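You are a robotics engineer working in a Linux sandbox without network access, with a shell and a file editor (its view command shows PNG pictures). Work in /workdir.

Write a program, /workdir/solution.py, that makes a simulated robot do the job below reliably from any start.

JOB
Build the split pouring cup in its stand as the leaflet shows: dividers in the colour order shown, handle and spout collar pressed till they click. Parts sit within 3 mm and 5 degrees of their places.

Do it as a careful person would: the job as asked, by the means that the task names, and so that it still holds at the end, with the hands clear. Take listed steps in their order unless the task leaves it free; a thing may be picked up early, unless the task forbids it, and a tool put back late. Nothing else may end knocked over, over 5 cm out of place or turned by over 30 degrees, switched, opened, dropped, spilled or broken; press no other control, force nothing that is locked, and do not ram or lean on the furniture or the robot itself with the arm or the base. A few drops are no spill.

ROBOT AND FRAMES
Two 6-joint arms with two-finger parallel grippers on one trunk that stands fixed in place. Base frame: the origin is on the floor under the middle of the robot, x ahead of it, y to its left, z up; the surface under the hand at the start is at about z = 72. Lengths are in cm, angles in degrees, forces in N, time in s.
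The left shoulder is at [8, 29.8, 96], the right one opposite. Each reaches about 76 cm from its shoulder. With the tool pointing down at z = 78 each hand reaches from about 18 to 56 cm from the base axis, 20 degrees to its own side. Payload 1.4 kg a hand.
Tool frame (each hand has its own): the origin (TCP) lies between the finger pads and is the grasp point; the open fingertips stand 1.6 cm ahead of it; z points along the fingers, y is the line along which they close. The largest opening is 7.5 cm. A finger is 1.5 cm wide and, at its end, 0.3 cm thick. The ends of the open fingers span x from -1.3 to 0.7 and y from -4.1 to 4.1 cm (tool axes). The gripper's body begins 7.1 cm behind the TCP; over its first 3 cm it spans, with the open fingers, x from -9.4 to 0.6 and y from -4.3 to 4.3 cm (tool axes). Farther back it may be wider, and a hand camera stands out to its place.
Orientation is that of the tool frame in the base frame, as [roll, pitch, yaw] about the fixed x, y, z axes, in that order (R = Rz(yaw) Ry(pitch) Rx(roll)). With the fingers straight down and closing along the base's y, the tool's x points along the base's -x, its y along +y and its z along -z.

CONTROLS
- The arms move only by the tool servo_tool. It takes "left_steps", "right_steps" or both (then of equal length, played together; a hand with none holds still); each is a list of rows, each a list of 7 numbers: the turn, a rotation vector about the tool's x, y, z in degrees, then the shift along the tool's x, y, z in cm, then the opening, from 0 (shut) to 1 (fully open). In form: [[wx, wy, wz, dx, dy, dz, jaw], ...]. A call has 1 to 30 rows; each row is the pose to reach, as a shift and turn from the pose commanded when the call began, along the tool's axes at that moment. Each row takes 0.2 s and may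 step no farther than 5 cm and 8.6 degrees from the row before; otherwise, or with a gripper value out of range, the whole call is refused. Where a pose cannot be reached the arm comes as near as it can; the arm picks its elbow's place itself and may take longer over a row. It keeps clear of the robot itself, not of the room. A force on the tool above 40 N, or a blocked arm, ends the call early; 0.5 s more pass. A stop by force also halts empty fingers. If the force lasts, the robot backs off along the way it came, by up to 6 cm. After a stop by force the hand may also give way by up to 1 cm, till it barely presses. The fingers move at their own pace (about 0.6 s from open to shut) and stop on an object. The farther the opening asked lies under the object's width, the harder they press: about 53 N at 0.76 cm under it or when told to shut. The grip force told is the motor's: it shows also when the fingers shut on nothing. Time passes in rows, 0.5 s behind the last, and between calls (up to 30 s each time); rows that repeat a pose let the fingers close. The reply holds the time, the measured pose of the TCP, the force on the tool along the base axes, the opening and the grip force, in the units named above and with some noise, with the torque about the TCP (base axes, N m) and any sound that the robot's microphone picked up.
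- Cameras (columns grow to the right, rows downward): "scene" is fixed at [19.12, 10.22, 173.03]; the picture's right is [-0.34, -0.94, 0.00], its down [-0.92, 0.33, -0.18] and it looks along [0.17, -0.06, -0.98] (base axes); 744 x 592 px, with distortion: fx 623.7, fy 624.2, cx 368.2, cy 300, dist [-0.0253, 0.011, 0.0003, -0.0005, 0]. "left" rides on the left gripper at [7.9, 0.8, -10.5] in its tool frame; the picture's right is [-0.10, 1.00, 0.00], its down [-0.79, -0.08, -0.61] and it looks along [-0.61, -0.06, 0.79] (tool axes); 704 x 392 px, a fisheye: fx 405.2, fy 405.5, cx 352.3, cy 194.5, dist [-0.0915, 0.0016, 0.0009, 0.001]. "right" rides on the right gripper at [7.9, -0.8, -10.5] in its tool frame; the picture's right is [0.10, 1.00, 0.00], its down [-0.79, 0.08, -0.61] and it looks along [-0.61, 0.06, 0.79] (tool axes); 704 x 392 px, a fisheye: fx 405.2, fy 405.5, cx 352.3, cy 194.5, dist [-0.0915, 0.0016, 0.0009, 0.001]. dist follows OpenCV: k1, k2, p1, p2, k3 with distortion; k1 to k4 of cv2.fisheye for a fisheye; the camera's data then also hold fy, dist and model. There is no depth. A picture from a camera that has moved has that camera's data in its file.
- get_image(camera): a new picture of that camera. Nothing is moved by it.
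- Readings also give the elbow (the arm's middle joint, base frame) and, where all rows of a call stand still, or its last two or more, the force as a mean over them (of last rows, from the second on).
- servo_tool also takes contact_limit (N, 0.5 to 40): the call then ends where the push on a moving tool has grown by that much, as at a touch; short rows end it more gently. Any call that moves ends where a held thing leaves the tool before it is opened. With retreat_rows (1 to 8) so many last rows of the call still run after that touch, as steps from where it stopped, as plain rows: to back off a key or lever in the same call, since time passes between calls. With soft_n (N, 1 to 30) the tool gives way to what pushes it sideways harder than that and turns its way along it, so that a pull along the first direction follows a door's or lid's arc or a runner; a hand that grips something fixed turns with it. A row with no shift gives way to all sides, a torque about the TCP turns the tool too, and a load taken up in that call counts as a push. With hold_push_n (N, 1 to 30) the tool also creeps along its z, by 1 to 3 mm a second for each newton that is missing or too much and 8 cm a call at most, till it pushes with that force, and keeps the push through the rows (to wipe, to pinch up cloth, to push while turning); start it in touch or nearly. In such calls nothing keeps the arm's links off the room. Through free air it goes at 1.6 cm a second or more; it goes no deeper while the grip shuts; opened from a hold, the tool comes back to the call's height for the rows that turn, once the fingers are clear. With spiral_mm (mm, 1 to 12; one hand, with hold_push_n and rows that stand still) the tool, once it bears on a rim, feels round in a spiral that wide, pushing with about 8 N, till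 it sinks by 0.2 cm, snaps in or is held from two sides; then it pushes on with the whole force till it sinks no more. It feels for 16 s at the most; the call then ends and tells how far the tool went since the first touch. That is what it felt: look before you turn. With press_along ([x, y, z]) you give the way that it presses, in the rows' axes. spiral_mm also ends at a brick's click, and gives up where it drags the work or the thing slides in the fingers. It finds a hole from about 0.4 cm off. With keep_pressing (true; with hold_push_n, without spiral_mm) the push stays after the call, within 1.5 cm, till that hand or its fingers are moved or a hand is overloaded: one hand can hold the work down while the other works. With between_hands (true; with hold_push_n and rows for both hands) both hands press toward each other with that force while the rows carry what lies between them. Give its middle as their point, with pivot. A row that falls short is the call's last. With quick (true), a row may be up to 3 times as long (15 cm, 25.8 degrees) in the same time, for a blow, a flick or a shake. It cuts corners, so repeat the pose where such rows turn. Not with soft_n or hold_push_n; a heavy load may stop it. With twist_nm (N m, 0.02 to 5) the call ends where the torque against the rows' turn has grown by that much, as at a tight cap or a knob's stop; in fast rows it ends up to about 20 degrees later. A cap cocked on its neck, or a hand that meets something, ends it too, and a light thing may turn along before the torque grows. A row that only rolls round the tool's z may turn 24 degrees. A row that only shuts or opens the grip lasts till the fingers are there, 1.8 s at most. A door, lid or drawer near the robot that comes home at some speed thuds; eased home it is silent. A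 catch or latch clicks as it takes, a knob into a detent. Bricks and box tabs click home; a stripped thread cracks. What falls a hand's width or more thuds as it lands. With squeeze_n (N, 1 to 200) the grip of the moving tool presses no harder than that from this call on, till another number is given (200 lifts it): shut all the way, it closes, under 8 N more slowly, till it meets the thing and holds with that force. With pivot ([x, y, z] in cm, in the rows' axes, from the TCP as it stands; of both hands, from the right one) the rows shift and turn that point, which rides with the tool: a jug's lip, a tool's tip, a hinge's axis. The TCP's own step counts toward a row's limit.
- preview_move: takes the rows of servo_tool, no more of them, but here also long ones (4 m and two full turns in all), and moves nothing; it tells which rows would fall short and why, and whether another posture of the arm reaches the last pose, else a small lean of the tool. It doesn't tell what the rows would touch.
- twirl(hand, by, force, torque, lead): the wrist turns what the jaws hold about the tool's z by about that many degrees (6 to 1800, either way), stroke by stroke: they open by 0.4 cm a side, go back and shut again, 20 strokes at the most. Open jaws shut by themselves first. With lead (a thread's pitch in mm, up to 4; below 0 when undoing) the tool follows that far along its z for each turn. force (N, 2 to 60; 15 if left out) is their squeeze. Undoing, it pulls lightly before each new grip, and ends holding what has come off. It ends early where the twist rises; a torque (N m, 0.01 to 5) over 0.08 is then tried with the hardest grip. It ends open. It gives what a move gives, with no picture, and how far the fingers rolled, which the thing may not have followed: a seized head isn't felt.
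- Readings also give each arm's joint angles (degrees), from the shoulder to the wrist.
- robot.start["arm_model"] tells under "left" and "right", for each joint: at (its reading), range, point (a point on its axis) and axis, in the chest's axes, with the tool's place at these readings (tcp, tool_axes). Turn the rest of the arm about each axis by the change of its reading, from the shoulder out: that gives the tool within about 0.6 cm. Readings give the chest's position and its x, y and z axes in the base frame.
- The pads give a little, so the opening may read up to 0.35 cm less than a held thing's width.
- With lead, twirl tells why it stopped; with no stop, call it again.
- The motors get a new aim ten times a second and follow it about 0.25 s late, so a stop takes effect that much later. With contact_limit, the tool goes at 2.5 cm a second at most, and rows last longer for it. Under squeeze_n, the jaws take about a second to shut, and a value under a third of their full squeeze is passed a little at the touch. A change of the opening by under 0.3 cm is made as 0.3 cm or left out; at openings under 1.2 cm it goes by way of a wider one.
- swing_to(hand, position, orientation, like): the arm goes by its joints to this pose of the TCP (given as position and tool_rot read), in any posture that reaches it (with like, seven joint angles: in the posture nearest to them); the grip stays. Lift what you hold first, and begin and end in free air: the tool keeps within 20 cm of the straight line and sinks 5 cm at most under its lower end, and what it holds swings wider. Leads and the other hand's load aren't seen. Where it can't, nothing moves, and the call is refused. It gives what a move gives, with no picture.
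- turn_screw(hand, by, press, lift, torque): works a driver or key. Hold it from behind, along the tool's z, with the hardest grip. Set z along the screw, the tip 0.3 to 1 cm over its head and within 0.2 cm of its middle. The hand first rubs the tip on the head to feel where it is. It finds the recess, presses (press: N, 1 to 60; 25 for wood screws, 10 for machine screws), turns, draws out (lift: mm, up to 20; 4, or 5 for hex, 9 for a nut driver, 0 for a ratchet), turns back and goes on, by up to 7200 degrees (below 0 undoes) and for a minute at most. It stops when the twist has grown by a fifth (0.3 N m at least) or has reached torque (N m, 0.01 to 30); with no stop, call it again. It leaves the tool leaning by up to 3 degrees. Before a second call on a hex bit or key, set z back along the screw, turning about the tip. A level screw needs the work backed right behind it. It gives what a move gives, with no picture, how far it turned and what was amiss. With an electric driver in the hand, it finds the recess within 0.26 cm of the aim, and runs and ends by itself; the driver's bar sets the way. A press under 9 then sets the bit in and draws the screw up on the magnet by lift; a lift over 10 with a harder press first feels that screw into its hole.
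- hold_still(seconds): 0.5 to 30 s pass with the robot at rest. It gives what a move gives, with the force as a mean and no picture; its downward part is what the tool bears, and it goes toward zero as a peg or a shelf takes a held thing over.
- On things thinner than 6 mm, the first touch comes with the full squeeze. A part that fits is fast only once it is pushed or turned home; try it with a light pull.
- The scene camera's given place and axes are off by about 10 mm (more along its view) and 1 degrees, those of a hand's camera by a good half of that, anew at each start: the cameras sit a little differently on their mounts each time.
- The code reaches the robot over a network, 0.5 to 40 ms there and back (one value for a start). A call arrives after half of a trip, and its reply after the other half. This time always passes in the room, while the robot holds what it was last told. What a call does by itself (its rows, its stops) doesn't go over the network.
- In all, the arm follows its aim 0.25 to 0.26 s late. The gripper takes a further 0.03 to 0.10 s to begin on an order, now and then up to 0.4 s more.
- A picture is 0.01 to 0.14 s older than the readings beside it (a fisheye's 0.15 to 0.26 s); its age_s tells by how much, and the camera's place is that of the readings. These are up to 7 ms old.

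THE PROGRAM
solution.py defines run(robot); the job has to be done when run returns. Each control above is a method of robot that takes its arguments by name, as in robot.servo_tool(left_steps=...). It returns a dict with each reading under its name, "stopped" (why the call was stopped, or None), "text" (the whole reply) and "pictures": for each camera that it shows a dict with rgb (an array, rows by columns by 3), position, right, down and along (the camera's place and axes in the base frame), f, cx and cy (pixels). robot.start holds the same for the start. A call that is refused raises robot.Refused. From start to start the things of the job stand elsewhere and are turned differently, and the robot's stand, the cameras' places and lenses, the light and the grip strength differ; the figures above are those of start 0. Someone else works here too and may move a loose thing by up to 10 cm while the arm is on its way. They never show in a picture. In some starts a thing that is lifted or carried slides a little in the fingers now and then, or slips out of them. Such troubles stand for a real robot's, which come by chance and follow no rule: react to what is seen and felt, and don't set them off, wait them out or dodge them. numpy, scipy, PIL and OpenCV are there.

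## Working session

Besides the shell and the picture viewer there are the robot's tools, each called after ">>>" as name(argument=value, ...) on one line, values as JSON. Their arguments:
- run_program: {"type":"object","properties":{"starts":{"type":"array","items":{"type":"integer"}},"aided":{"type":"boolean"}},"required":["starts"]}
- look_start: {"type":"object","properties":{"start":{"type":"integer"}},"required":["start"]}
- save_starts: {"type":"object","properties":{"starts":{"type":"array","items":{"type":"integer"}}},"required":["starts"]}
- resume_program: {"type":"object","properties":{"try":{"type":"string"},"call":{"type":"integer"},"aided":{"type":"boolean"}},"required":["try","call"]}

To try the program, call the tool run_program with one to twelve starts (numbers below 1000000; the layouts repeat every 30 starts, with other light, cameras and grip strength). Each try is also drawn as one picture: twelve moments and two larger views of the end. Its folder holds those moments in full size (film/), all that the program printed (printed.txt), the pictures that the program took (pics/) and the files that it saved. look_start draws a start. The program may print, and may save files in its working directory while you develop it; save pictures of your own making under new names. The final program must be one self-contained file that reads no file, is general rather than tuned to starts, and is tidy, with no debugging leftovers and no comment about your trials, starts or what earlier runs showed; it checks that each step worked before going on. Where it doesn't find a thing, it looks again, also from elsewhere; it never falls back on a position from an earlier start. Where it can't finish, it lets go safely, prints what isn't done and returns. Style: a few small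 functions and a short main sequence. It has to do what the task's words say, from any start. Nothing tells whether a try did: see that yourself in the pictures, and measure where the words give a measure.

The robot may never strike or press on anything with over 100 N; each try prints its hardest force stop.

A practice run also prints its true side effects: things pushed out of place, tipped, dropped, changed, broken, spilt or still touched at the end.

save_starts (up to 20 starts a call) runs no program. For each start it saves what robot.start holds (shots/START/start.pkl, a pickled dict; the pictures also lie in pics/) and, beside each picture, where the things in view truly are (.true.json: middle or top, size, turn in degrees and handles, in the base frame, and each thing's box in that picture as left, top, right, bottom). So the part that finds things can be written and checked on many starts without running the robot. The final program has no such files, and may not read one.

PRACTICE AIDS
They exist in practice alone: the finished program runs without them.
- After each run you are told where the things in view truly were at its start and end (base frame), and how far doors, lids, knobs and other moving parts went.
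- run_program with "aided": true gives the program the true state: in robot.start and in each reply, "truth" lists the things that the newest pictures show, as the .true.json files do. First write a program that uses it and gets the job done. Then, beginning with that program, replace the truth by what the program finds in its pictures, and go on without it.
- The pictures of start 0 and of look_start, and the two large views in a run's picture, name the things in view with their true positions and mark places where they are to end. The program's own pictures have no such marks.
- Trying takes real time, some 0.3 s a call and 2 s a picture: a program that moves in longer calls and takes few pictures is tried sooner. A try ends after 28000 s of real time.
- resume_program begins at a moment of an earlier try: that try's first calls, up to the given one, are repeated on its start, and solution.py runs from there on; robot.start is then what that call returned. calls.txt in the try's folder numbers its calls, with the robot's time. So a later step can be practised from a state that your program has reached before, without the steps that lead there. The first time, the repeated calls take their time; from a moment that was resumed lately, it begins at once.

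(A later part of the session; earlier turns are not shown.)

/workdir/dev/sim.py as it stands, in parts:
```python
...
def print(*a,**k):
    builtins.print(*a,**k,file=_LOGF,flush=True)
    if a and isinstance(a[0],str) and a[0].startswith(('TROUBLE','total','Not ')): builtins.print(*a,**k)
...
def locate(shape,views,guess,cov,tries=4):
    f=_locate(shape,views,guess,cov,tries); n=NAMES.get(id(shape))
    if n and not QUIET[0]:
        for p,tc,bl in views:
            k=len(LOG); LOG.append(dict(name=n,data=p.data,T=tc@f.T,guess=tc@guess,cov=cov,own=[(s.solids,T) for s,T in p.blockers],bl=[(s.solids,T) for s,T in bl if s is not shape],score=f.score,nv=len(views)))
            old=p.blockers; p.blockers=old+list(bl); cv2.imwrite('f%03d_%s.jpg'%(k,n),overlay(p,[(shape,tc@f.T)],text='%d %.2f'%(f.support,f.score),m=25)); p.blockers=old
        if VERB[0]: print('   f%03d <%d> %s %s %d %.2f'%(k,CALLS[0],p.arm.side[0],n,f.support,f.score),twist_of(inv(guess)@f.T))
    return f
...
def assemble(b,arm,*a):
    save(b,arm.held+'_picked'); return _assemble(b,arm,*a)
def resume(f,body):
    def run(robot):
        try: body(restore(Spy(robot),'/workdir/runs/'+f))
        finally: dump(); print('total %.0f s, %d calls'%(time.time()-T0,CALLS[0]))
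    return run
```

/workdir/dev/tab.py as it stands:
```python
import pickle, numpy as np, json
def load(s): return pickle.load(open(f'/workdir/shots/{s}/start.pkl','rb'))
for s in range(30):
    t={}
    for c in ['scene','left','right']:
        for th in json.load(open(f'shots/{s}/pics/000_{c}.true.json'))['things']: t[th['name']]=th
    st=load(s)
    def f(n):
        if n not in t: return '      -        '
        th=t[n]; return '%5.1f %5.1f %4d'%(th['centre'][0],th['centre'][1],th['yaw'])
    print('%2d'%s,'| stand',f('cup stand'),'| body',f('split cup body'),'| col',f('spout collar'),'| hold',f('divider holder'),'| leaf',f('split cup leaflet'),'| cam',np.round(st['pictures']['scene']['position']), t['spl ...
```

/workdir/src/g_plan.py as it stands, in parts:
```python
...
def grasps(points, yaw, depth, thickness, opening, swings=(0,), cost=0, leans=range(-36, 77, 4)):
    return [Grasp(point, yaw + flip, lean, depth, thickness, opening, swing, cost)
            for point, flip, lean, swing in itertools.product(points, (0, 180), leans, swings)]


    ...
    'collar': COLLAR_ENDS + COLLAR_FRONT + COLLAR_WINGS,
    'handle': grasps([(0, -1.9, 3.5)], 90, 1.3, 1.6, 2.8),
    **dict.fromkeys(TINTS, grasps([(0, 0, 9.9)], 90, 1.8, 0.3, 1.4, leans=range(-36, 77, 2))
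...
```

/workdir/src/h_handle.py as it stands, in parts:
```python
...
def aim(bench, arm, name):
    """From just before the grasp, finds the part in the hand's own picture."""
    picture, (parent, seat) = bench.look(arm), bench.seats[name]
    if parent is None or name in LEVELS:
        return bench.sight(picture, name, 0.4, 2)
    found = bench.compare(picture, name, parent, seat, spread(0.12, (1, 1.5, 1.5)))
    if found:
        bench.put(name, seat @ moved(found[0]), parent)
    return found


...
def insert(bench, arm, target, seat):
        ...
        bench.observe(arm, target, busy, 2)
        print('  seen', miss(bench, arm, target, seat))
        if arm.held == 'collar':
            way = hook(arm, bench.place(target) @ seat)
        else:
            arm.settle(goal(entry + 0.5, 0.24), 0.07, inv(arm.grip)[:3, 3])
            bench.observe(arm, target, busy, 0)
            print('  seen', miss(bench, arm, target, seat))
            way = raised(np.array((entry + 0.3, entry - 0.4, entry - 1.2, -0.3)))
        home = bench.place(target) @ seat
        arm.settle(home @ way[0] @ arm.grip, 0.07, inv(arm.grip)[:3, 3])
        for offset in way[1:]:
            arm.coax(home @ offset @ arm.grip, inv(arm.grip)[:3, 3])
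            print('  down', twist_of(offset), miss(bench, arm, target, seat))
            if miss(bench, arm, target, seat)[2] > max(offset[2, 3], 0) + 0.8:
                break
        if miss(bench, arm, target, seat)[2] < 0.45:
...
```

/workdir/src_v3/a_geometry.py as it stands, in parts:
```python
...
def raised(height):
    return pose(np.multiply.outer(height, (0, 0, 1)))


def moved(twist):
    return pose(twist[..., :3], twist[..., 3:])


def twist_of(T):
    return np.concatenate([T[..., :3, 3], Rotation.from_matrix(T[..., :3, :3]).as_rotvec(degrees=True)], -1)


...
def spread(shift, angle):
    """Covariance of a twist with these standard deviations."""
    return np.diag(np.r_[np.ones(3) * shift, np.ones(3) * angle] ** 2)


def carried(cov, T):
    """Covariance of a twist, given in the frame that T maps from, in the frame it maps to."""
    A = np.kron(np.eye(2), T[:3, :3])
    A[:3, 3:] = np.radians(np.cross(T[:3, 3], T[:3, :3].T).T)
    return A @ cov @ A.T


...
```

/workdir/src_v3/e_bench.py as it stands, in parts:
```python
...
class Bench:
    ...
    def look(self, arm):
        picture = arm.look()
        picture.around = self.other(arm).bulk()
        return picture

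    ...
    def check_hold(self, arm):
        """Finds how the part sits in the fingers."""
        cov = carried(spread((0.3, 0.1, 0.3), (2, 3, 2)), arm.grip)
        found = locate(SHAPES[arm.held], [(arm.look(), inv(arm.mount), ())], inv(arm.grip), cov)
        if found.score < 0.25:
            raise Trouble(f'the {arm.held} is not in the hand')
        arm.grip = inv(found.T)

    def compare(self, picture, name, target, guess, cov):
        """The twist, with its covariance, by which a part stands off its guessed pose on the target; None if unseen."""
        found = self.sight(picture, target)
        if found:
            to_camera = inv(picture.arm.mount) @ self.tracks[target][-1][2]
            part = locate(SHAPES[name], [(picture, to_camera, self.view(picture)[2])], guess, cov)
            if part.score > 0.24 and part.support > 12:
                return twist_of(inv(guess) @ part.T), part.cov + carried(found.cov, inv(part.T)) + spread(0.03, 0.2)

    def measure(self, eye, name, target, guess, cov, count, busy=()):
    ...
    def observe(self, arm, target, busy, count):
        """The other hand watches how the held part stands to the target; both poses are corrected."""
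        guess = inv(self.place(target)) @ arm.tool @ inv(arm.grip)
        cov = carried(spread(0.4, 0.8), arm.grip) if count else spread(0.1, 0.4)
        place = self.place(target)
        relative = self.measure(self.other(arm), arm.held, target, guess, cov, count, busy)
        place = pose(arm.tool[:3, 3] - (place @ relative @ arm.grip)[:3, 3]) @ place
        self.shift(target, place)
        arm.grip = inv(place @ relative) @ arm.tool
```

```bash
cd /workdir && cat dev/sim.py dev/env.py dev/logs.py dev/t_plan.py solution.py; python3 dev/tab.py; ls runs
```

```text
exec(open('/workdir/dev/env.py').read())
import builtins,traceback
_LOGF=open('log.txt','w')
def print(*a,**k):
    builtins.print(*a,**k,file=_LOGF,flush=True)
    if a and isinstance(a[0],str) and a[0].startswith(('TROUBLE','total','Not ')): builtins.print(*a,**k)
LOG=[]; VERB=[1]; NAMES={id(v):k for k,v in SHAPES.items()}; PICS=[]; QUIET=[0]
_locate=locate
def locate(shape,views,guess,cov,tries=4):
    f=_locate(shape,views,guess,cov,tries); n=NAMES.get(id(shape))
    if n and not QUIET[0]:
        for p,tc,bl in views:
            k=len(LOG); LOG.append(dict(name=n,data=p.data,T=tc@f.T,guess=tc@guess,cov=cov,own=[(s.solids,T) for s,T in p.blockers],bl=[(s.solids,T) for s,T in bl if s is not shape],score=f.score,nv=len(views)))
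            old=p.blockers; p.blockers=old+list(bl); cv2.imwrite('f%03d_%s.jpg'%(k,n),overlay(p,[(shape,tc@f.T)],text='%d %.2f'%(f.support,f.score),m=25)); p.blockers=old
        if VERB[0]: print('   f%03d <%d> %s %s %d %.2f'%(k,CALLS[0],p.arm.side[0],n,f.support,f.score),twist_of(inv(guess)@f.T))
    return f
_find=find
def find(b,n,*a,**k):
    QUIET[0]+=1
    try: r=_find(b,n,*a,**k); print('found',n,twist_of(b.place(n))); return r
    finally: QUIET[0]-=1
_init=Picture.__init__
def _pinit(self,data,arm): _init(self,data,arm); self.data={k:v for k,v in data.items()}
Picture.__init__=_pinit
CALLS=[0]; TRUTH={}
class Spy:
    def __init__(self,r): self.r=r; self.start=r.start
    def __getattr__(self,n):
        f=getattr(self.r,n)
        if not callable(f) or n=='Refused': return f
        def g(**kw):
            rep=f(**kw); CALLS[0]+=1
            for t in rep.get('truth') or []: TRUTH[t['name']]=t
            txt=rep.get('text','')
            for l in txt.split('\n'):
                if not l.startswith(('t:','left_','right_','chest','truth','left joints','right joints')) and l.strip() and n!='get_image': print('   <%d>'%CALLS[0],l[:300])
            return rep
        return g
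def save(b,tag):
    st=dict(seats=b.seats,calls=CALLS[0],hist=[(n,[(b.arms.index(a),r,s) for a,r,s in t]) for n,t in b.history],
        arms=[{k:v for k,v in a.__dict__.items() if k not in('robot','picture','grasp')}|{'pic':a.picture.data,'gr':getattr(a,'grasp',None) and a.grasp.__dict__} for a in b.arms],
        shapes={k:[(s.solids,T) for s,T in getattr(b,k)] for k in ('furniture','unseen')},
        extra={k:v for k,v in b.__dict__.items() if k not in('arms','seats','history','tracks','robot','furniture','unseen')})
    pickle.dump(st,open('ck_%s.pkl'%tag,'wb')); print('== checkpoint',tag,'call',CALLS[0],'%.0f s'%(time.time()-T0))
T0=time.time()
def restore(robot,f):
    st=pickle.load(open(f,'rb')); b=Bench.__new__(Bench); b.arms=[]; CALLS[0]=st['calls']
    for d in st['arms']:
        a=Arm.__new__(Arm); a.clicked=False; a.__dict__.update(d); a.robot=robot; a.grasp=Grasp.__new__(Grasp); a.grasp.__dict__.update(d.get('gr') or {'opening':1.4}); a.picture=Picture(d['pic'],a); a.picture.blockers=[(fingers(round(a.width,1)),inv(a.mount)),(PALM,inv(a.mount))]; b.arms.append(a)
    for k,v in st['shapes'].items(): setattr(b,k,[(Shape(s,step=5 if np.ptp(s[0],axis=0).max()<100 else 400),T) for s,T in v])
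    b.__dict__.update(st['extra']); b.seats=st['seats']; b.history=[(n,[(b.arms[a],r,s) for a,r,s in t]) for n,t in st['hist']]; b.tracks={n:[] for n in b.seats}|{n:t for n,t in b.history if n in b.seats and not b.seats[n][0]}; return b
def dump(): pickle.dump(LOG[-150:],open('log.pkl','wb'))
_install=install
def install(b,name,*a):
    save(b,name); return _install(b,name,*a)
_run=run
def run(robot):
    try: _run(Spy(robot))
    finally: dump(); print('total %.0f s, %d calls'%(time.time()-T0,CALLS[0]))
_assemble=assemble
def assemble(b,arm,*a):
    save(b,arm.held+'_picked'); return _assemble(b,arm,*a)
def resume(f,body):
    def run(robot):
        try: body(restore(Spy(robot),'/workdir/runs/'+f))
        finally: dump(); print('total %.0f s, %d calls'%(time.time()-T0,CALLS[0]))
    return run
import sys,glob,pickle,json,time,os
for _f in sorted(glob.glob('/workdir/src/*.py')): exec(compile(open(_f).read(),_f,'exec'))
np.set_printoptions(precision=2,suppress=True,linewidth=170)
def load(s): return pickle.load(open(f'/workdir/shots/{s}/start.pkl','rb'))
def true(s):
    t={}
    for c in ['scene','left','right']:
        for th in json.load(open(f'/workdir/shots/{s}/pics/000_{c}.true.json'))['things']: t[th['name']]=th
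    return t
def truthT(th): return pose(th['centre'],[0,0,th['yaw']])
def zoom(p,bx,k,gam=1):
    x0,y0,x1,y1=bx; M=np.array([[k,0,-k*x0],[0,k,-k*y0]],float)
    im=cv2.warpAffine(np.uint8(p.rgb[...,::-1]),M,(int((x1-x0)*k),int((y1-y0)*k)),flags=cv2.INTER_CUBIC)
    return np.ascontiguousarray((255*(im/255.)**gam).astype(np.uint8))
def overlay(p,items,size=(630,480),bx=None,gam=.7,dots=True,text=None,grid=False,m=12):
    if bx is None:
        uv=np.vstack([p.project(apply(T,sh.points)) for sh,T in items]); bx=np.r_[np.clip(uv.min(0)-m,0,p.size-30),np.clip(uv.max(0)+m,30,p.size)]
    bx=np.array(bx,float); k=min(size[0]/(bx[2]-bx[0]),size[1]/(bx[3]-bx[1])); im=zoom(p,bx,k,gam)
    for j,(sh,T) in enumerate(items):
        i=p.visible(sh,T,items[:j]+items[j+1:])
        if len(i)<1 or not dots: continue
        uv,n=p.outline(sh,T,i); off,w=p.edges(uv,n,2,p.likeness(sh.tint),p.sides(sh,T,i)); g=(w*np.exp(-.5*(off/.8)**2)).max(1)
        for a,nn,ww in zip(uv,n,g):
            a=(a-bx[:2])*k; tt=nn[::-1]*[1,-1]; col=(0,255,0) if ww>.25 else (0,0,255)
            cv2.line(im,tuple(np.round((a-tt*2)*16).astype(int)),tuple(np.round((a+tt*2)*16).astype(int)),col,1,cv2.LINE_AA,4)
    if grid:
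        for x in range(int(bx[0]//20+1)*20,int(bx[2]),20): cv2.line(im,(int((x-bx[0])*k),0),(int((x-bx[0])*k),6),(0,255,255),1); cv2.putText(im,str(x),(int((x-bx[0])*k)-12,18),0,.4,(0,255,255),1)
        for y in range(int(bx[1]//20+1)*20,int(bx[3]),20): cv2.line(im,(0,int((y-bx[1])*k)),(6,int((y-bx[1])*k)),(0,255,255),1); cv2.putText(im,str(y),(8,int((y-bx[1])*k)+4),0,.4,(0,255,255),1)
    if text: cv2.putText(im,text,(3,im.shape[0]-5),0,.5,(0,255,255),1)
    return im
def tile(ims,out='/workdir/v/a.png',cols=3):
    h=max(i.shape[0] for i in ims);w=max(i.shape[1] for i in ims)
    ims=[cv2.copyMakeBorder(i,0,h-i.shape[0]+2,0,w-i.shape[1]+2,0) for i in ims]
    while len(ims)%cols: ims.append(ims[0]*0)
    cv2.imwrite(out,np.vstack([np.hstack(ims[i:i+cols]) for i in range(0,len(ims),cols)]))
def bundle(make,par,free,views,tint=None,reaches=(6,5,4,3,3,2,2),sd=.25,step=.3,verbose=True,pcov=None):
    """views: list of [picture,T] or [picture,T,blockers]; fits the free dimensions and every pose"""
    par=dict(par)
    for R in reaches:
        sh=Shape(make(**par),tint,step); dP=[]
        def attach(sh):
            S=sh.solids; out=[]
            A=np.array([s[a] for s in S for a in range(len(s)) for b in range(a)]);B=np.array([s[b] for s in S for a in range(len(s)) for b in range(a)])
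            L=norm(B-A,axis=1)+1e-9; D=(B-A)/L[:,None]; t=((sh.points[:,None]-A)*D).sum(2); d=norm(sh.points[:,None]-A-t[...,None]*D,axis=2)+(t<0)+(t>L)+(1-abs(sh.ways@D.T))
            j=d.argmin(1); return j,(t[np.arange(len(j)),j]/L[j])[:,None]
        j,t=attach(sh)
        for f in free:
            S=make(**{**par,f:par[f]+.01}); A=np.array([s[a] for s in S for a in range(len(s)) for b in range(a)]);B=np.array([s[b] for s in S for a in range(len(s)) for b in range(a)])
            dP.append(A[j]+(B[j]-A[j])*t-sh.points)
        nv=len(views); rows=[];O=[];W=[]
        for k,v in enumerate(views):
            p,T=v[:2]; bl=v[2] if len(v)>2 else (); i=p.visible(sh,T,bl); uv,n=p.outline(sh,T,i); Jp,off,w=linearise(p,sh,T,bl,R)
            Jm=np.zeros((len(Jp),len(free)+6*nv)); Jm[:,len(free)+6*k:][:,:6]=Jp
            if len(i)>=4:
                for a,d in enumerate(dP): Jm[:,a]=((p.project(apply(T,sh.points[i]+d[i]))-uv)*n).sum(1)/.01
            rows.append(Jm);O.append(off);W.append(w)
        Jm=np.vstack(rows);off=np.vstack(O);w=np.vstack(W); x=np.zeros(Jm.shape[1]); P=np.diag([1/sd**2]*len(free)+[3,3,3,.5,.5,.5]*nv)
        b0=np.zeros(len(x))
        for k,(m,c) in (pcov or {}).items():
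            o=len(free)+6*k; P[o:o+6,o:o+6]=inv(c); b0[o:o+6]=inv(c)@twist_of(inv(views[k][1])@m)
        for wd in np.array([.5,.45,.4,.35,.3,.3,.3,.3])*R+.1:
            pull=w*np.exp(-.5*((off-(Jm@x)[:,None])/wd)**2); sh_=pull/(pull.sum(1,keepdims=True)+.3)/wd**2
            H=Jm.T@(Jm*sh_.sum(1)[:,None])+P; x=np.linalg.solve(H,Jm.T@(sh_*off).sum(1)+b0)
        for a,f in enumerate(free): par[f]+=x[a]
        for k,v in enumerate(views): v[1]=v[1]@moved(x[len(free)+6*k:][:6])
    s=np.sqrt(np.diag(inv(H)))
    if verbose: print(' '.join('%s=%.2f(%.2f)'%(f,par[f],s[j]) for j,f in enumerate(free)),'score',pull.max(1).mean().round(3))
    return par
OFF={'body':('split cup body',[0,.65,-4.25]),'collar':('spout collar',[0,-1.6,-1.4]),'stand':('cup stand',[0,0,-1.9]),'holder':('divider holder',[0,0,-4.1]),'leaflet':('split cup leaflet',[0,-9.6,-13.3])}
def offline(s):
    t=true(s); b=Bench.__new__(Bench); b.arms=[]; b.seats={};b.tracks={};b.history=[];b.furniture=list(FURNITURE);b.unseen=[];b.random=np.random.default_rng(0)
    for side in ('left','right'):
        a=Arm.__new__(Arm); a.side=side; a.base=np.array([6,30 if side=='left' else -30,96]); a.offsets=np.zeros(6); a.held=None; a.width=1.; a.reading=REST*1.; a.mount=MOUNTS[side]; b.arms.append(a)
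        a.picture=Picture(load(s)['pictures'][side],a); a.picture.blockers=[(fingers(1.),inv(a.mount)),(PALM,inv(a.mount))]
    for n,(k,o) in OFF.items():
        if k in t: b.put(n,truthT(t[k])@pose(o))
    if 'stand' not in b.seats: b.put('stand',pose((65.5,12,72.2),(0,0,-90)))
    if 'leaflet' not in b.seats: b.put('leaflet',b.place('stand')@pose((0,9,0)))
    for c,T in zip(('teal','blue','red','yellow','purple','handle'),SLOTS+[POST]): b.put(c,T,'holder')
    mark_out(b); return b
ORDER=('blue','yellow','purple','teal','red')
exec(open('/workdir/dev/env.py').read())
_cache={}
def shp(solids):
    k=np.vstack(solids).round(2).tobytes()
    if k not in _cache: _cache[k]=Shape(solids,step=9)
    return _cache[k]
def views(runs,names,minscore=0):
    out=[]
    for r in runs:
        for f in glob.glob('/workdir/runs/%03d_*/log.pkl'%r):
            for i,l in enumerate(pickle.load(open(f,'rb'))):
                if l['name'] in names and l['score']>minscore:
                    p=Picture(l['data']); p.blockers=[(shp(s),T) for s,T in l['own']+l['bl'] if abs(T[:3,3]).max()<90]; p.l=l; p.tag='%d/%d'%(r,i); out.append(p)
    return out
exec(open('/workdir/dev/env.py').read())
for s in map(int,sys.argv[1:]):
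    t0=time.time(); b=offline(s); out=[]
    for n,t,seat in [('body','stand',BODY_SEAT)]+[(c,'body',g) for c,g in zip(ORDER,GROOVES)]+[('handle','body',HANDLE_SEAT),('collar','body',COLLAR_SEAT)]:
        goal=b.place(t)@seat; seq=[]
        try:
            for _ in range(5):
                arm,g,stage=plan(b,n,goal,ENTRIES[n]+3.5)
                e=min(slack(arm.solve(approach(b.place(n),g.take,LIFTS[n]))).min(),slack(arm.solve(approach(goal if stage is None else stage,g.T,ENTRIES[n]+3.5 if stage is None else 4.5))).min())
                seq.append('%s%s%d/%d'%(arm.side[0],'E' if g.thickness==2.6 else 'W' if g in COLLAR_WINGS else 'x' if g.thickness>5 else 'F' if g in COLLAR_FRONT else '',np.degrees(np.arccos(-g.T[2,2])),e))
                if stage is None: break
                b.put(n,stage)
        except Trouble as e: seq.append('FAIL')
        out.append(n[:2]+':'+'>'.join(seq)); b.put(n,seat,t)
    print(s,' '.join(out),'%.0fs'%(time.time()-t0),flush=True)
exec(open('/workdir/dev/sim.py').read())
def tr(b):
    b.arms[0].robot.get_image(camera='scene'); c=TRUTH['cup handle']; h=TRUTH['divider holder']
    return 'TRUE handle %s %s %s hold %s %s %s'%(c['centre'],c['tilt'],c['yaw'],h['centre'],h['tilt'],h['foot_top_z'])
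def go(b):
    name='handle'; check_place(b,'holder')
    arm,grasp,stage=plan(b,name,b.place('body')@HANDLE_SEAT,5.9)
    builtins.print(tr(b)); seize(b,arm,name,grasp); T=arm.tool; builtins.print(twist_of(inv(b.place(name))@T@inv(arm.grip)),arm.width,tr(b))
    for h in (.4,.8,1.2,1.8,2.6,3.5):
        arm.line(raised(h)@T,free=False); builtins.print(h,twist_of(inv(b.place(name))@arm.tool@inv(arm.grip)),tr(b),[l for l in arm.text.split('\n') if l.startswith('left_con')])
    b.look(arm)
run=resume('029_start70/ck_handle.pkl',go)
 0 | stand  45.6  -4.6 -135 | body  63.4  10.3   25 | col  56.5  25.5  103 | hold  38.4  14.5 -135 | leaf  58.9 -21.1 -130 | cam [ 19.  10. 173.] 72.0 []
 1 | stand  52.7   2.5 -135 | body  65.9  11.9  -25 | col  60.7  31.1 -108 | hold  41.0  13.9 -138 | leaf       -         | cam [ 58.  77. 140.] 72.0 []
 2 | stand  56.2   6.0 -135 | body  69.0  17.6 -135 | col  58.0  27.9  -18 | hold  40.2  12.3 -134 | leaf       -         | cam [ 89. 109. 155.] 72.0 []
 3 | stand  49.1  -8.1 -135 | body  64.2   9.3 -125 | col  56.3  19.7   60 | hold  41.1   2.9 -134 | leaf  60.3 -24.6 -133 | cam [ 57.  70. 141.] 72.0 []
 4 | stand  56.2  -1.1 -135 | body  70.9  18.4   63 | col  56.6  24.1   84 | hold  45.9   4.3 -143 | leaf       -         | cam [ 71.  73. 138.] 72.0 []
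 5 | stand  49.1 -15.2 -135 | body  62.8   1.1 -153 | col  61.1  17.8 -114 | hold  41.3   1.7 -141 | leaf  66.0 -26.8 -142 | cam [-19.  12. 135.] 72.0 []
 6 | stand  59.8   2.5 -135 | body  74.5  16.2 -129 | col  62.8  23.4   71 | hold  48.5   6.5 -133 | leaf  74.6 -10.5 -136 | cam [ 83.  97. 155.] 72.0 []
 7 | stand  52.7  -4.6 -135 | body  69.6   8.0 -131 | col  56.6  20.5  -71 | hold  36.2   4.6 -144 | leaf  73.8 -14.4 -135 | cam [ 80.  64. 139.] 72.0 []
 8 | stand  49.1  -8.1 -135 | body  63.0   8.5  -44 | col  55.2  21.2 -140 | hold  39.9   3.4 -159 | leaf       -         | cam [ 27.  29. 203.] 72.0 []
 9 | stand  56.2  -8.1 -135 | body  72.9   5.4 -130 | col  66.1  18.9  103 | hold  45.9   5.1 -124 | leaf       -         | cam [ 68.  71. 136.] 72.0 []
10 | stand  65.5   9.0  -90 | body  63.8  32.1   30 | col  48.0  39.3   92 | hold  47.1   1.0  -90 | leaf       -         | cam [ 33. -33. 155.] 72.0 []
11 | stand  63.3  -8.1 -135 | body  74.2   0.7  -61 | col  75.9  19.7   82 | hold  43.3  -2.4 -126 | leaf       -         | cam [ 81.  61. 146.] 72.0 []
12 | stand       -         | body  68.2  41.1   40 | col  48.6  34.6 -103 | hold  47.3  11.0  -84 | leaf       -         | cam [ 29. -42. 134.] 72.0 []
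13 | stand  52.7  -4.6 -135 | body  69.9   9.5 -136 | col  57.3  17.2  -89 | hold  41.8   1.4 -139 | leaf       -         | cam [ 69.  59. 146.] 72.0 []
14 | stand  52.7  -4.6 -135 | body  67.3  11.8 -136 | col  59.4  22.2 -156 | hold  38.9   2.3 -147 | leaf  71.0 -11.8 -135 | cam [ 86.  65. 127.] 72.0 []
15 | stand  49.1  -1.0 -135 | body  66.9  16.9   52 | col  57.8  27.7 -119 | hold  39.6   9.8 -126 | leaf       -         | cam [ 90.  94. 159.] 72.0 []
16 | stand  52.7   2.5 -135 | body  69.8  14.9   21 | col  63.5  31.6   75 | hold  40.5  10.7 -142 | leaf       -         | cam [ 83.  68. 139.] 72.0 []
17 | stand  59.7   2.5 -135 | body  77.9  18.5 -138 | col  63.7  23.9  -47 | hold  41.9  10.7 -141 | leaf       -         | cam [ 58.  64. 159.] 72.0 []
18 | stand  52.7  -4.6 -135 | body  61.6  10.3  -23 | col  56.8  26.3 -128 | hold  38.6   2.1 -151 | leaf  63.6 -18.8 -134 | cam [ 70.  81. 123.] 72.0 []
19 | stand  52.7   2.5 -135 | body  63.5  13.4   48 | col  62.8  37.4   64 | hold  40.8   7.4 -129 | leaf  66.9 -11.4 -131 | cam [ 77.  75. 139.] 72.0 []
20 | stand  56.2  -1.1 -135 | body  70.6  16.6   31 | col  60.3  27.0  154 | hold  46.4   8.3 -138 | leaf       -         | cam [ 65.  64. 152.] 72.0 []
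21 | stand  52.7 -11.7 -135 | body  64.5   1.3  122 | col  60.6  23.6  108 | hold  42.8   2.9 -135 | leaf       -         | cam [ 78.  65. 140.] 72.0 []
22 | stand  56.2  -8.1 -135 | body  68.9   5.5   20 | col  57.5  15.1  121 | hold  41.3   2.2 -124 | leaf       -         | cam [-18.  -7. 133.] 72.0 []
23 | stand  56.2   6.0 -135 | body  79.6  25.3  -40 | col  60.2  29.6  122 | hold  37.3  12.9 -126 | leaf       -         | cam [ 77. 106. 168.] 72.0 []
24 | stand  56.2  -1.0 -135 | body  75.0  18.0  -27 | col  54.6  25.8   94 | hold  39.2   6.8 -139 | leaf       -         | cam [ 72.  91. 174.] 72.0 []
25 | stand  49.1  -1.0 -135 | body  62.3  11.1  -75 | col  55.1  26.3  -56 | hold  37.6   7.5 -116 | leaf       -         | cam [ 68.  66. 145.] 72.0 []
26 | stand  49.1  -1.0 -135 | body  62.0  10.5  -80 | col  55.0  25.3   33 | hold  33.2   8.5 -144 | leaf  59.3 -18.1 -134 | cam [ 55.  86. 131.] 72.0 []
27 | stand  52.7  -4.6 -135 | body  69.6   8.2  110 | col  55.8  19.2   85 | hold  38.3   4.5 -143 | leaf       -         | cam [ 43.  77. 134.] 72.0 []
28 | stand  56.2  -8.1 -135 | body  68.5   2.3   40 | col  64.5  16.6    5 | hold  46.1  -1.2 -128 | leaf  70.3 -20.1 -135 | cam [ 68.  67. 135.] 72.0 []
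29 | stand  52.7  -4.6 -135 | body  69.7  12.8   86 | col  57.1  20.9 -128 | hold  43.0   2.5 -131 | leaf       -         | cam [ 72.  98. 154.] 72.0 []
003_start5
004_start3
005_start3
006_start26
007_start26
008_start26
009_start1
010_start25
011_start25
012_start25
013_start25
014_start25
015_start25
016_start25
017_start25
018_start25
019_start25
020_start25
021_start12
021_start17
021_start23
021_start37
021_start40
021_start58
022_start25
022_start3
023_start25
023_start3
024_start3
025_start3
026_start3
027_start3
028_start28
029_start34
029_start39
029_start41
029_start52
029_start70
029_start88
030_start52
031_start70
```

```bash
cd /workdir && tail -n 40 runs/029_start41/log.txt 2>/dev/null | cut -c1-220; ls runs/029_start41 | head -20; tail -n 30 runs/029_start41/printed.txt | cut -c1-250; tail -n 30 runs/029_start41/calls.txt | cut -c1-200
```

```text
  down [0.   0.   6.88 0.   0.   0.  ] [-0.01  0.01  7.42  0.11  0.04  0.11]
  down [-0.  -0.  -0.3  0.   0.   0. ] [ 0.06 -0.21 -0.22 -0.39  0.03 -0.33]
   f036 <186> r body 208 0.76 [ 0.02 -0.89 -0.16 -0.89 -0.68 -0.1 ]
   f037 <186> r yellow 30 0.35 [-0.17 -0.24 -0.23 -1.66 -0.08  1.88]
  result yellow [-0.14 -0.24 -0.16 -1.55  0.06  1.56]
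== checkpoint purple call 186 469 s
   f038 <189> l holder 176 0.70 [-0.04 -0.2  -0.08  0.26  0.24  0.13]
plan purple left [ -0.    -0.61   9.55 -93.47  93.47  49.7 ] False
   f039 <192> l holder 29 0.65 [-0.05  0.19  0.18  0.45  0.17  0.73]
   f040 <192> l purple 37 0.50 [ 0.04  0.02 -0.02 -0.28  0.48 -3.09]
   f041 <199> l purple 24 0.45 [ 0.08  0.44 -0.08  1.89 -0.4  -0.03]
== checkpoint purple_picked call 199 486 s
   f042 <207> l purple 22 0.41 [ 0.02  0.26 -0.01  0.74 -0.02  0.05]
   f043 <209> r body 208 0.77 [-0.12 -0.4  -0.35 -0.95 -0.55  0.05]
   f044 <209> r purple 73 0.59 [ 0.05 -1.07 -0.2  -2.24  0.39 -0.54]
   f045 <211> r body 222 0.75 [ 0.22 -0.01  0.16 -0.74 -0.4  -0.02]
   f046 <211> r purple 66 0.57 [-0.01 -1.02 -0.11 -2.4   0.27 -0.2 ]
  seen [ 0.03 -0.78  8.85 -1.4   0.33 -0.34]
   f047 <222> r body 225 0.77 [ 0.12 -1.06 -0.41 -0.68 -0.37  0.13]
   f048 <222> r purple 59 0.51 [ 0.13 -0.2  -0.21 -0.43  0.11  0.03]
  seen [ 0.08 -0.12  8.5   0.16  0.12  0.05]
  down [0.   0.   7.68 0.   0.   0.  ] [0.04 0.45 8.69 1.06 0.22 0.05]
   f049 <232> l purple 32 0.52 [ 0.18  0.15  0.07  0.67 -0.14 -3.33]
   f050 <234> r body 230 0.82 [ 0.26 -1.11 -0.49 -0.49 -0.81  0.4 ]
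   f051 <234> r purple 70 0.57 [-0.25 -0.2  -0.04 -0.89 -0.02  1.56]
   f052 <236> r body 200 0.74 [-0.21  0.08 -0.01 -0.32 -0.67 -0.44]
   f053 <236> r purple 68 0.55 [-0.38 -0.06 -0.14 -0.84  0.49  2.37]
  seen [-0.21  0.1   9.18  0.03  0.22 -1.67]
   f054 <247> r body 187 0.69 [-0.24 -0.94 -0.55 -0.27 -0.6  -0.23]
   f055 <247> r purple 67 0.53 [-0.21  0.   -0.03 -0.22 -0.09  1.09]
  seen [-0.15 -0.08  8.37 -0.44 -0.13  0.45]
  down [0.   0.   7.68 0.   0.   0.  ] [-0.02  0.16  8.52  0.54  0.13  0.09]
   f056 <266> l purple 33 0.56 [ 0.08  0.22 -0.39  1.13 -0.25 -2.19]
   f057 <268> r body 208 0.77 [-0.25 -0.87 -0.6  -0.68 -0.55 -0.09]
   f058 <268> r purple 72 0.58 [-0.7   0.04  0.15 -0.77  1.07  0.55]
   f059 <270> r body 170 0.75 [ 0.16 -0.17  0.23 -0.82 -0.65  0.34]
   f060 <270> r purple 69 0.69 [-0.07 -0.24  0.46 -1.06  0.41  0.62]
  seen [-0.06  0.04  8.77  0.2   0.21 -1.4 ]
TROUBLE the left arm does not get to its place
total 613 s, 280 calls
calls.txt
ck_blue.pkl
ck_blue_picked.pkl
ck_body.pkl
ck_body_picked.pkl
ck_purple.pkl
ck_purple_picked.pkl
ck_yellow.pkl
ck_yellow_picked.pkl
f000_body.jpg
f001_body.jpg
f002_body.jpg
f003_body.jpg
f004_stand.jpg
f005_body.jpg
f006_stand.jpg
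f007_body.jpg
f008_stand.jpg
f009_body.jpg
f010_stand.jpg
TROUBLE the left arm does not get to its place
total 613 s, 280 calls
Traceback (most recent call last):
  File "<string>", line 58, in run
  File "/workdir/src/h_handle.py", line 215, in run
    install(bench, colour, 'body', groove)
    ~~~~~~~^^^^^^^^^^^^^^^^^^^^^^^^^^^^^^^
  File "<string>", line 55, in install
  File "/workdir/src/h_handle.py", line 201, in install
    elif assemble(bench, arm, target, seat):
         ~~~~~~~~^^^^^^^^^^^^^^^^^^^^^^^^^^
  File "<string>", line 62, in assemble
  File "/workdir/src/h_handle.py", line 182, in assemble
    insert(bench, arm, target, seat)
    ~~~~~~^^^^^^^^^^^^^^^^^^^^^^^^^^
  File "/workdir/src/h_handle.py", line 113, in insert
    arm.settle(goal(entry + 0.5, 0.24), 0.07, inv(arm.grip)[:3, 3])
    ~~~~~~~~~~^^^^^^^^^^^^^^^^^^^^^^^^^^^^^^^^^^^^^^^^^^^^^^^^^^^^^
  File "/workdir/src/d_arm.py", line 161, in settle
    raise Trouble(f'the {self.side} arm does not get to its place')
<run_path>.Trouble: the left arm does not get to its place
251 397.2 s servo_tool
252 398.2 s servo_tool
253 399.1 s servo_tool
254 400.1 s servo_tool
255 401.0 s servo_tool
256 401.9 s servo_tool
257 402.9 s servo_tool
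258 403.9 s servo_tool
259 404.9 s servo_tool
260 405.8 s servo_tool
261 406.9 s servo_tool
262 407.9 s servo_tool
263 408.9 s servo_tool
264 409.9 s servo_tool
265 411.0 s servo_tool
266 411.0 s get_image
267 413.5 s servo_tool
268 413.5 s get_image
269 417.3 s servo_tool
270 417.3 s get_image
271 418.8 s servo_tool
272 419.7 s servo_tool
273 420.6 s servo_tool
274 421.6 s servo_tool
275 422.5 s servo_tool
276 423.4 s servo_tool
277 424.4 s servo_tool
278 425.6 s servo_tool
279 426.6 s servo_tool
280 427.5 s servo_tool
```

```bash
cd /workdir && cat runs/029_start34/log.txt | grep -v "^   f" | cut -c1-170 | head -220
```

```text
holder 0 8 [[424.0, 170.0], [316.0, 118.0]] 1
holder 1 8 [[424.0, 170.0], [316.0, 118.0], [0.0, 106.0]] 2
found holder [  45.59    3.8    72.13   -0.     -0.   -142.85]
holder 0 0.5 [0.99 0.65 0.96 0.66 0.  ] 0.581747367978096
holder 1 0.55 [1.97 1.63 1.95 1.66 0.99] 2.5501213815052477
leaflet 0 8 [[657.0, 70.0], [551.0, 110.0]] 1
leaflet 1 8 [[657.0, 70.0], [551.0, 110.0], [443.0, -0.0]] 2
found leaflet [  74.57    1.     72.51   -0.     -0.   -132.69]
collar 0 8 [[494.0, 152.0]] 1
collar 1 8 [[494.0, 152.0]] 2
found collar [57.83 23.63 71.83  0.    0.   84.61]
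body 0 8 [[384.0, 296.0], [-232.0, -349.0]] 1
body 1 8 [[384.0, 296.0], [-232.0, -349.0]] 2
found body [70.15 18.55 71.84  0.    0.   63.07]
stand 0 8 [[918.0, 502.0]] 1
stand 1 8 [[918.0, 502.0], [255.0, 288.0]] 2
found stand [  56.43   -1.14   72.4    -0.     -0.   -134.91]
leaflet 0 0.73 [0.34 0.31 0.34 0.33 0.33] 0.5477322712540627
leaflet 1 0.71 [0.4  0.44 0.53 0.6  0.88] 0.4534276947379112
leaflet 2 0.81 [0.4  0.44 0.53 0.6  0.88] 0.4534276947379112
leaflet 3 0.71 [1.07 1.18 1.25 1.27 1.8 ] 1.4090141281485558
== checkpoint body call 16 172 s
plan body left [  5.87  -0.2    8.67  94.15  94.15 -49.01] [ 67.5  32.5  72.    0.    0.  150. ]
plan body left [  3.39   0.     8.39 171.19   0.   -55.62] [  45.   15.   72.   -0.   -0. -135.]
plan body left [   5.87   -0.34    7.91 -109.16  109.16   31.3 ] False
== checkpoint body_picked call 79 297 s
  seen [-0.66 -0.66  2.13 -0.3  -0.81  0.43]
  seen [ 0.06 -0.46  2.01 -0.27  0.3  -0.38]
  down [0.   0.   1.05 0.   0.   0.  ] [-0.1  -0.13  0.8  -0.27  0.14 -0.09]
  down [0.   0.   0.25 0.   0.   0.  ] [ 0.1  -0.02  0.29 -0.08  0.06  0.06]
  down [-0.  -0.  -0.3  0.   0.   0. ] [ 0.04  0.03 -0.    0.03  0.14  0.01]
  result body [ 0.03  0.06  0.05  0.09  0.08 -0.44]
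== checkpoint blue call 122 358 s
plan blue left [  -0.     -0.46    9.74 -102.8   102.8    39.46] False
== checkpoint blue_picked call 136 378 s
  seen [-0.58 -0.48  8.5  -1.7   0.32  0.58]
  seen [-0.13  0.08  8.74 -0.07 -0.02  0.02]
  down [0.   0.   7.68 0.   0.   0.  ] [0.01 0.08 7.78 0.33 0.19 0.03]
  down [0.   0.   6.88 0.   0.   0.  ] [-0.05  0.06  6.83  0.33 -0.03  0.02]
  down [-0.  -0.  -0.3  0.   0.   0. ] [-0.03  0.1  -0.03  0.23 -0.03 -0.08]
  result blue [-0.09 -0.31 -0.11 -2.13  0.1   1.63]
== checkpoint yellow call 165 429 s
plan yellow left [  -0.     -0.44    9.76 -104.09  104.09   37.89] False
== checkpoint yellow_picked call 179 450 s
  seen [-0.24 -0.14  8.56 -1.55  1.09  1.95]
  seen [ 0.01 -0.1   8.6  -0.25  0.08 -0.06]
  down [0.   0.   7.68 0.   0.   0.  ] [-0.1  -0.03  7.6   0.05  0.07  0.04]
  down [0.   0.   6.88 0.   0.   0.  ] [-0.06 -0.08  6.86 -0.05 -0.    0.08]
  down [-0.  -0.  -0.3  0.   0.   0. ] [-0.01  0.01  0.    0.05 -0.01 -0.02]
  result yellow [-0.17 -0.34 -0.17 -1.73 -0.1   1.71]
== checkpoint purple call 222 517 s
plan purple left [  -0.     -0.44    9.76 -104.09  104.09   37.89] False
== checkpoint purple_picked call 236 539 s
  seen [-0.03 -0.28  8.94 -1.15  0.05 -0.22]
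  seen [-0.02  0.06  8.64  0.11  0.07 -0.01]
  down [0.   0.   7.68 0.   0.   0.  ] [ 0.01 -0.03  7.69 -0.09  0.    0.02]
  down [0.   0.   6.88 0.   0.   0.  ] [ 0.03 -0.1   6.66 -0.19  0.01  0.02]
  down [-0.  -0.  -0.3  0.   0.   0. ] [-0.02  0.06 -0.06  0.21 -0.08  0.06]
  result purple [-0.02 -0.36 -0.01 -0.25 -0.07  0.24]
== checkpoint teal call 275 605 s
plan teal left [  -0.     -0.42    9.77 -105.38  105.38   36.28] False
== checkpoint teal_picked call 288 622 s
  seen [-0.52 -0.54  8.94 -1.18  0.42 -0.11]
  seen [-0.1   0.03  8.59 -0.24 -0.07 -0.03]
  down [0.   0.   7.68 0.   0.   0.  ] [-0.03  0.01  7.79  0.06  0.    0.03]
  down [0.   0.   6.88 0.   0.   0.  ] [ 0.1   0.06  6.83  0.06 -0.07 -0.03]
  down [-0.  -0.  -0.3  0.   0.   0. ] [ 0.03  0.1  -0.07  0.26 -0.    0.03]
  result teal [-0.05  0.06 -0.04  0.05 -0.35  0.15]
== checkpoint red call 334 704 s
plan red left [  -0.     -0.39    9.79 -106.65  106.65   34.65] False
== checkpoint red_picked call 347 720 s
  seen [-0.49 -0.48  8.78 -1.06  0.46 -0.04]
  seen [-0.01 -0.03  8.53 -0.12  0.02  0.08]
  down [0.   0.   7.68 0.   0.   0.  ] [ 0.05 -0.03  7.61 -0.02  0.02 -0.02]
  down [0.   0.   6.88 0.   0.   0.  ] [ 0.07 -0.04  6.93 -0.12  0.02 -0.02]
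  down [-0.  -0.  -0.3  0.   0.   0. ] [ 0.04  0.05 -0.04  0.18  0.01 -0.02]
  result red [-0.05  0.03 -0.06 -0.22 -0.24  0.44]
== checkpoint handle call 385 788 s
plan handle left [  -0.     -2.14    3.93 -114.04  114.04   24.24] False
== checkpoint handle_picked call 402 808 s
  seen [-0.18 -1.12  3.05 -0.58  0.35 -0.49]
  seen [-0.12 -0.4   2.89  0.14  0.17 -0.09]
  down [0. 0. 2. 0. 0. 0.] [ 0.05 -0.12  1.98 -0.17 -0.08 -0.  ]
  down [0.  0.  1.2 0.  0.  0. ] [ 0.05 -0.11  1.01 -0.17  0.02  0.04]
  down [-0.  -0.  -0.3  0.   0.   0. ] [ 0.1  -0.11 -0.02 -0.17 -0.07  0.1 ]
  press left 3.0 [ 0.01 -0.01 -0.03  0.   -0.1  -0.  ] 1.5 False
  press left 6.0 [ 0.05  0.03  0.01  0.   -0.1  -0.  ] 1.5 False
  press left 9.0 [ 0.1  -0.03  0.09  0.1   0.    0.  ] 1.5 False
  press left 12.0 [ 0.2  -0.01  0.17  0.1   0.   -0.  ] 1.5 False
  press left 15.0 [ 0.25 -0.08  0.26  0.1   0.1   0.  ] 1.5 False
   <440> heard: snap
  press left 18.0 [ 0.35 -0.11  0.38 -0.07  0.2   0.1 ] 1.5 True
== checkpoint collar call 446 879 s
plan collar left [  6.13   0.47   2.9  120.95 120.95 -12.71] [  57.5   22.5   72.    -0.    -0.  -180. ]
collar 0 2 [[280.0, 71.0]] 1
collar 1 2 [[280.0, 71.0], [275.0, 55.0]] 2
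found collar [60.75 17.77 72.2   0.    0.   86.52]
TROUBLE the collar was not where it had been
plan collar left [  6.13   0.58   2.93 116.4  116.4  -20.53] [  60.   25.   72.   -0.   -0. -180.]
plan collar left [   6.13    0.06    2.91 -109.16  109.16   31.3 ] False
== checkpoint collar_picked call 491 970 s
  seen [-0.15  0.25  2.43  0.11  0.4  -0.23]
  down [-0.57 -0.59  0.97  6.5  -3.    0.  ] [-0.54 -0.62  0.91  6.49 -3.21 -0.17]
  down [ 0.28  0.26  0.97  6.5  -3.    0.  ] [ 0.18  0.06  0.91  6.09 -2.85  0.07]
  down [ 0.3   0.29  0.56  3.25 -1.5   0.  ] [ 0.24  0.    0.17  2.68 -1.27  0.07]
  down [0.25 0.25 0.2  0.   0.   0.  ] [ 0.19  0.04  0.13 -0.5   0.11  0.05]
  down [ 0.   0.  -0.3  0.   0.   0. ] [ 0.12 -0.02 -0.07  0.    0.17  0.  ]
  press left 3.0 [ 0.04 -0.03 -0.02  0.04  0.1  -0.08] 0.2 False
  press left 6.0 [ 0.13 -0.13  0.03  0.28  0.31 -0.16] 0.2 False
  press left 9.0 [ 0.23 -0.14  0.12  0.36  0.51 -0.32] 0.2 False
  press left 12.0 [ 0.44 -0.24  0.18  0.69  0.82 -0.57] 0.22 False
   <530> heard: snap
  press left 15.0 [ 0.61 -0.24  0.28  1.21  0.93 -0.99] 0.22 True
total 1068 s, 539 calls
```

```bash
cd /workdir && cp -r src src_v4 && python3 - <<'E'
import re
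def sub(f,a,b):
    s=open('src/'+f).read(); assert s.count(a)==1,(f,a,s.count(a)); open('src/'+f,'w').write(s.replace(a,b))
sub('e_bench.py','''        cov = carried(spread((0.3, 0.1, 0.3), (2, 3, 2)), arm.grip)
        found = locate(SHAPES[arm.held], [(arm.look(), inv(arm.mount), ())], inv(arm.grip), cov)
''','''        guess, cov = inv(arm.grip), spread((0.3, 0.1, 0.3), (2, 3, 2))
        if arm.held in TINTS:  # a flat plate can only slide along the pads
            guess = moved(twist_of(guess @ arm.grasp.T) * (1, 0, 1, 0, 1, 0)) @ inv(arm.grasp.T)
            cov = spread((0.3, 0.05, 0.3), (0.5, 3, 0.5))
        found = locate(SHAPES[arm.held], [(arm.look(), inv(arm.mount), ())], guess, carried(cov, inv(guess)))
''')
sub('e_bench.py','''part.cov + carried(found.cov, inv(part.T)) + spread(0.03, 0.2)''','''part.cov + carried(found.cov, inv(part.T)) + noise''')
sub('e_bench.py','''            if part.score > 0.24 and part.support > 12:
''','''            if part.score > 0.24 and part.support > 12:
                noise = spread(0.03, (0.2, 0.2, 3 if name in TINTS else 0.2))
''')
sub('e_bench.py','carried(spread(0.4, 0.8), arm.grip) if count','carried(spread(0.4, (0.8, 2, 0.8)), arm.grip) if count')
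sub('g_plan.py',"grasps([(0, -1.9, 3.5)], 90, 1.3, 1.6, 2.8)","grasps([(0, -2.2, 3.5)], 90, 1.1, 1.6, 2.8)")
sub('h_handle.py',"spread(0.12, (1, 1.5, 1.5))","spread(0.12, (2.5, 1.5, 1.5))")
sub('h_handle.py',"way = raised(np.array((entry + 0.3, entry - 0.4, entry - 1.2, -0.3)))","way = raised(np.r_[entry + 0.3, entry - 0.4, np.linspace(entry - 1.2, -0.3, 2 + int(entry / 1.7))])")
E
cat > solution.py <<'E'
exec(open('/workdir/dev/sim.py').read())
_f=Arm.follow
def follow(self,path,free=True,extra=0.,**o):
    r=_f(self,path,free,extra,**o)
    if len(path)<4: print('     fol',self.side[0],'goal',path[-1],'short',path[-1]-self.joints,'cmd-rd',self.command-self.reading,[l.split(':')[1] for l in self.text.split('\n') if l.startswith(self.side+'_con')])
    return r
Arm.follow=follow
def go(b):
    arm=[a for a in b.arms if a.held][0]
    assemble(b,arm,'body',GROOVES[2])
run=resume('029_start41/ck_purple_picked.pkl',go)
E
```

```text
(no output)
```

>>> resume_program(try="029_start41", call=199, aided=true)

```text
start 41: the program ran to its end; ended at 403 s after 56 calls; force stops 0; side effects: none; picture: runs/032_start41/film.png
truly, at the start (base frame, cm): split cup body middle [74.2, 0.7, 76.2], turned -61.0 degrees; blue divider middle [46.9, 2.6, 77.5], turned -126.0 degrees; yellow divider middle [42.7, -3.2, 77.5], turned -126.0 degrees; purple divider middle [40.6, -6.1, 77.5], turned -126.0 degrees; teal divider middle [49.1, 5.5, 77.5], turned -126.0 degrees; red divider middle [44.8, -0.3, 77.5], turned -126.0 degrees; cup handle middle [37.9, -10.0, 78.1], turned -126.0 degrees; spout collar middle [75.9, 19.7, 73.4], turned 82.0 degrees; divider holder middle [43.3, -2.4, 76.1], turned -126.0 degrees; yellow painting t-shirt middle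 [32.8, -40.6, 72.2], its own corners (two of the hem, then the upper outer ends) [[37.4, -68.7, 72.2], [60.9, -45.2, 72.2], [42.5, -14.6, 72.3], [6.8, -50.3, 72.3]], the middle of its top edge [18.5, -26.2, 72.2], 100% lying open; cup stand middle [63.3, -8.1, 74.1], turned -135.0 degrees
truly, at the end (base frame, cm): split cup body middle [63.0, -7.7, 77.4], turned -135.0 degrees; blue divider middle [66.1, -5.4, 78.5], turned -135.0 degrees; yellow divider middle [64.8, -6.8, 78.5], turned -134.0 degrees; purple divider middle [63.4, -8.1, 78.5], turned -135.0 degrees; teal divider middle [49.3, 5.2, 77.5], turned -127.0 degrees; red divider middle [44.7, -0.6, 77.5], turned -127.0 degrees; cup handle middle [37.6, -10.2, 78.1], turned -127.0 degrees; spout collar middle [75.9, 19.7, 73.4], turned 82.0 degrees; cup stand middle [63.3, -8.1, 74.1], turned -135.0 degrees; divider holder middle [43.2, -2.7, 76.1], turned -127.0 degrees; split cup leaflet middle [84.4, -17.9, 85.3], turned -135.0 degrees; yellow painting t-shirt middle [32.8, -40.6, 72.2], its own corners (two of the hem, then the upper outer ends) [[37.4, -68.7, 72.2], [60.9, -45.2, 72.2], [42.5, -14.6, 72.3], [6.8, -50.3, 72.3]], the middle of its top edge [18.5, -26.2, 72.2], 100% lying open
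total 444 s, 255 calls
```

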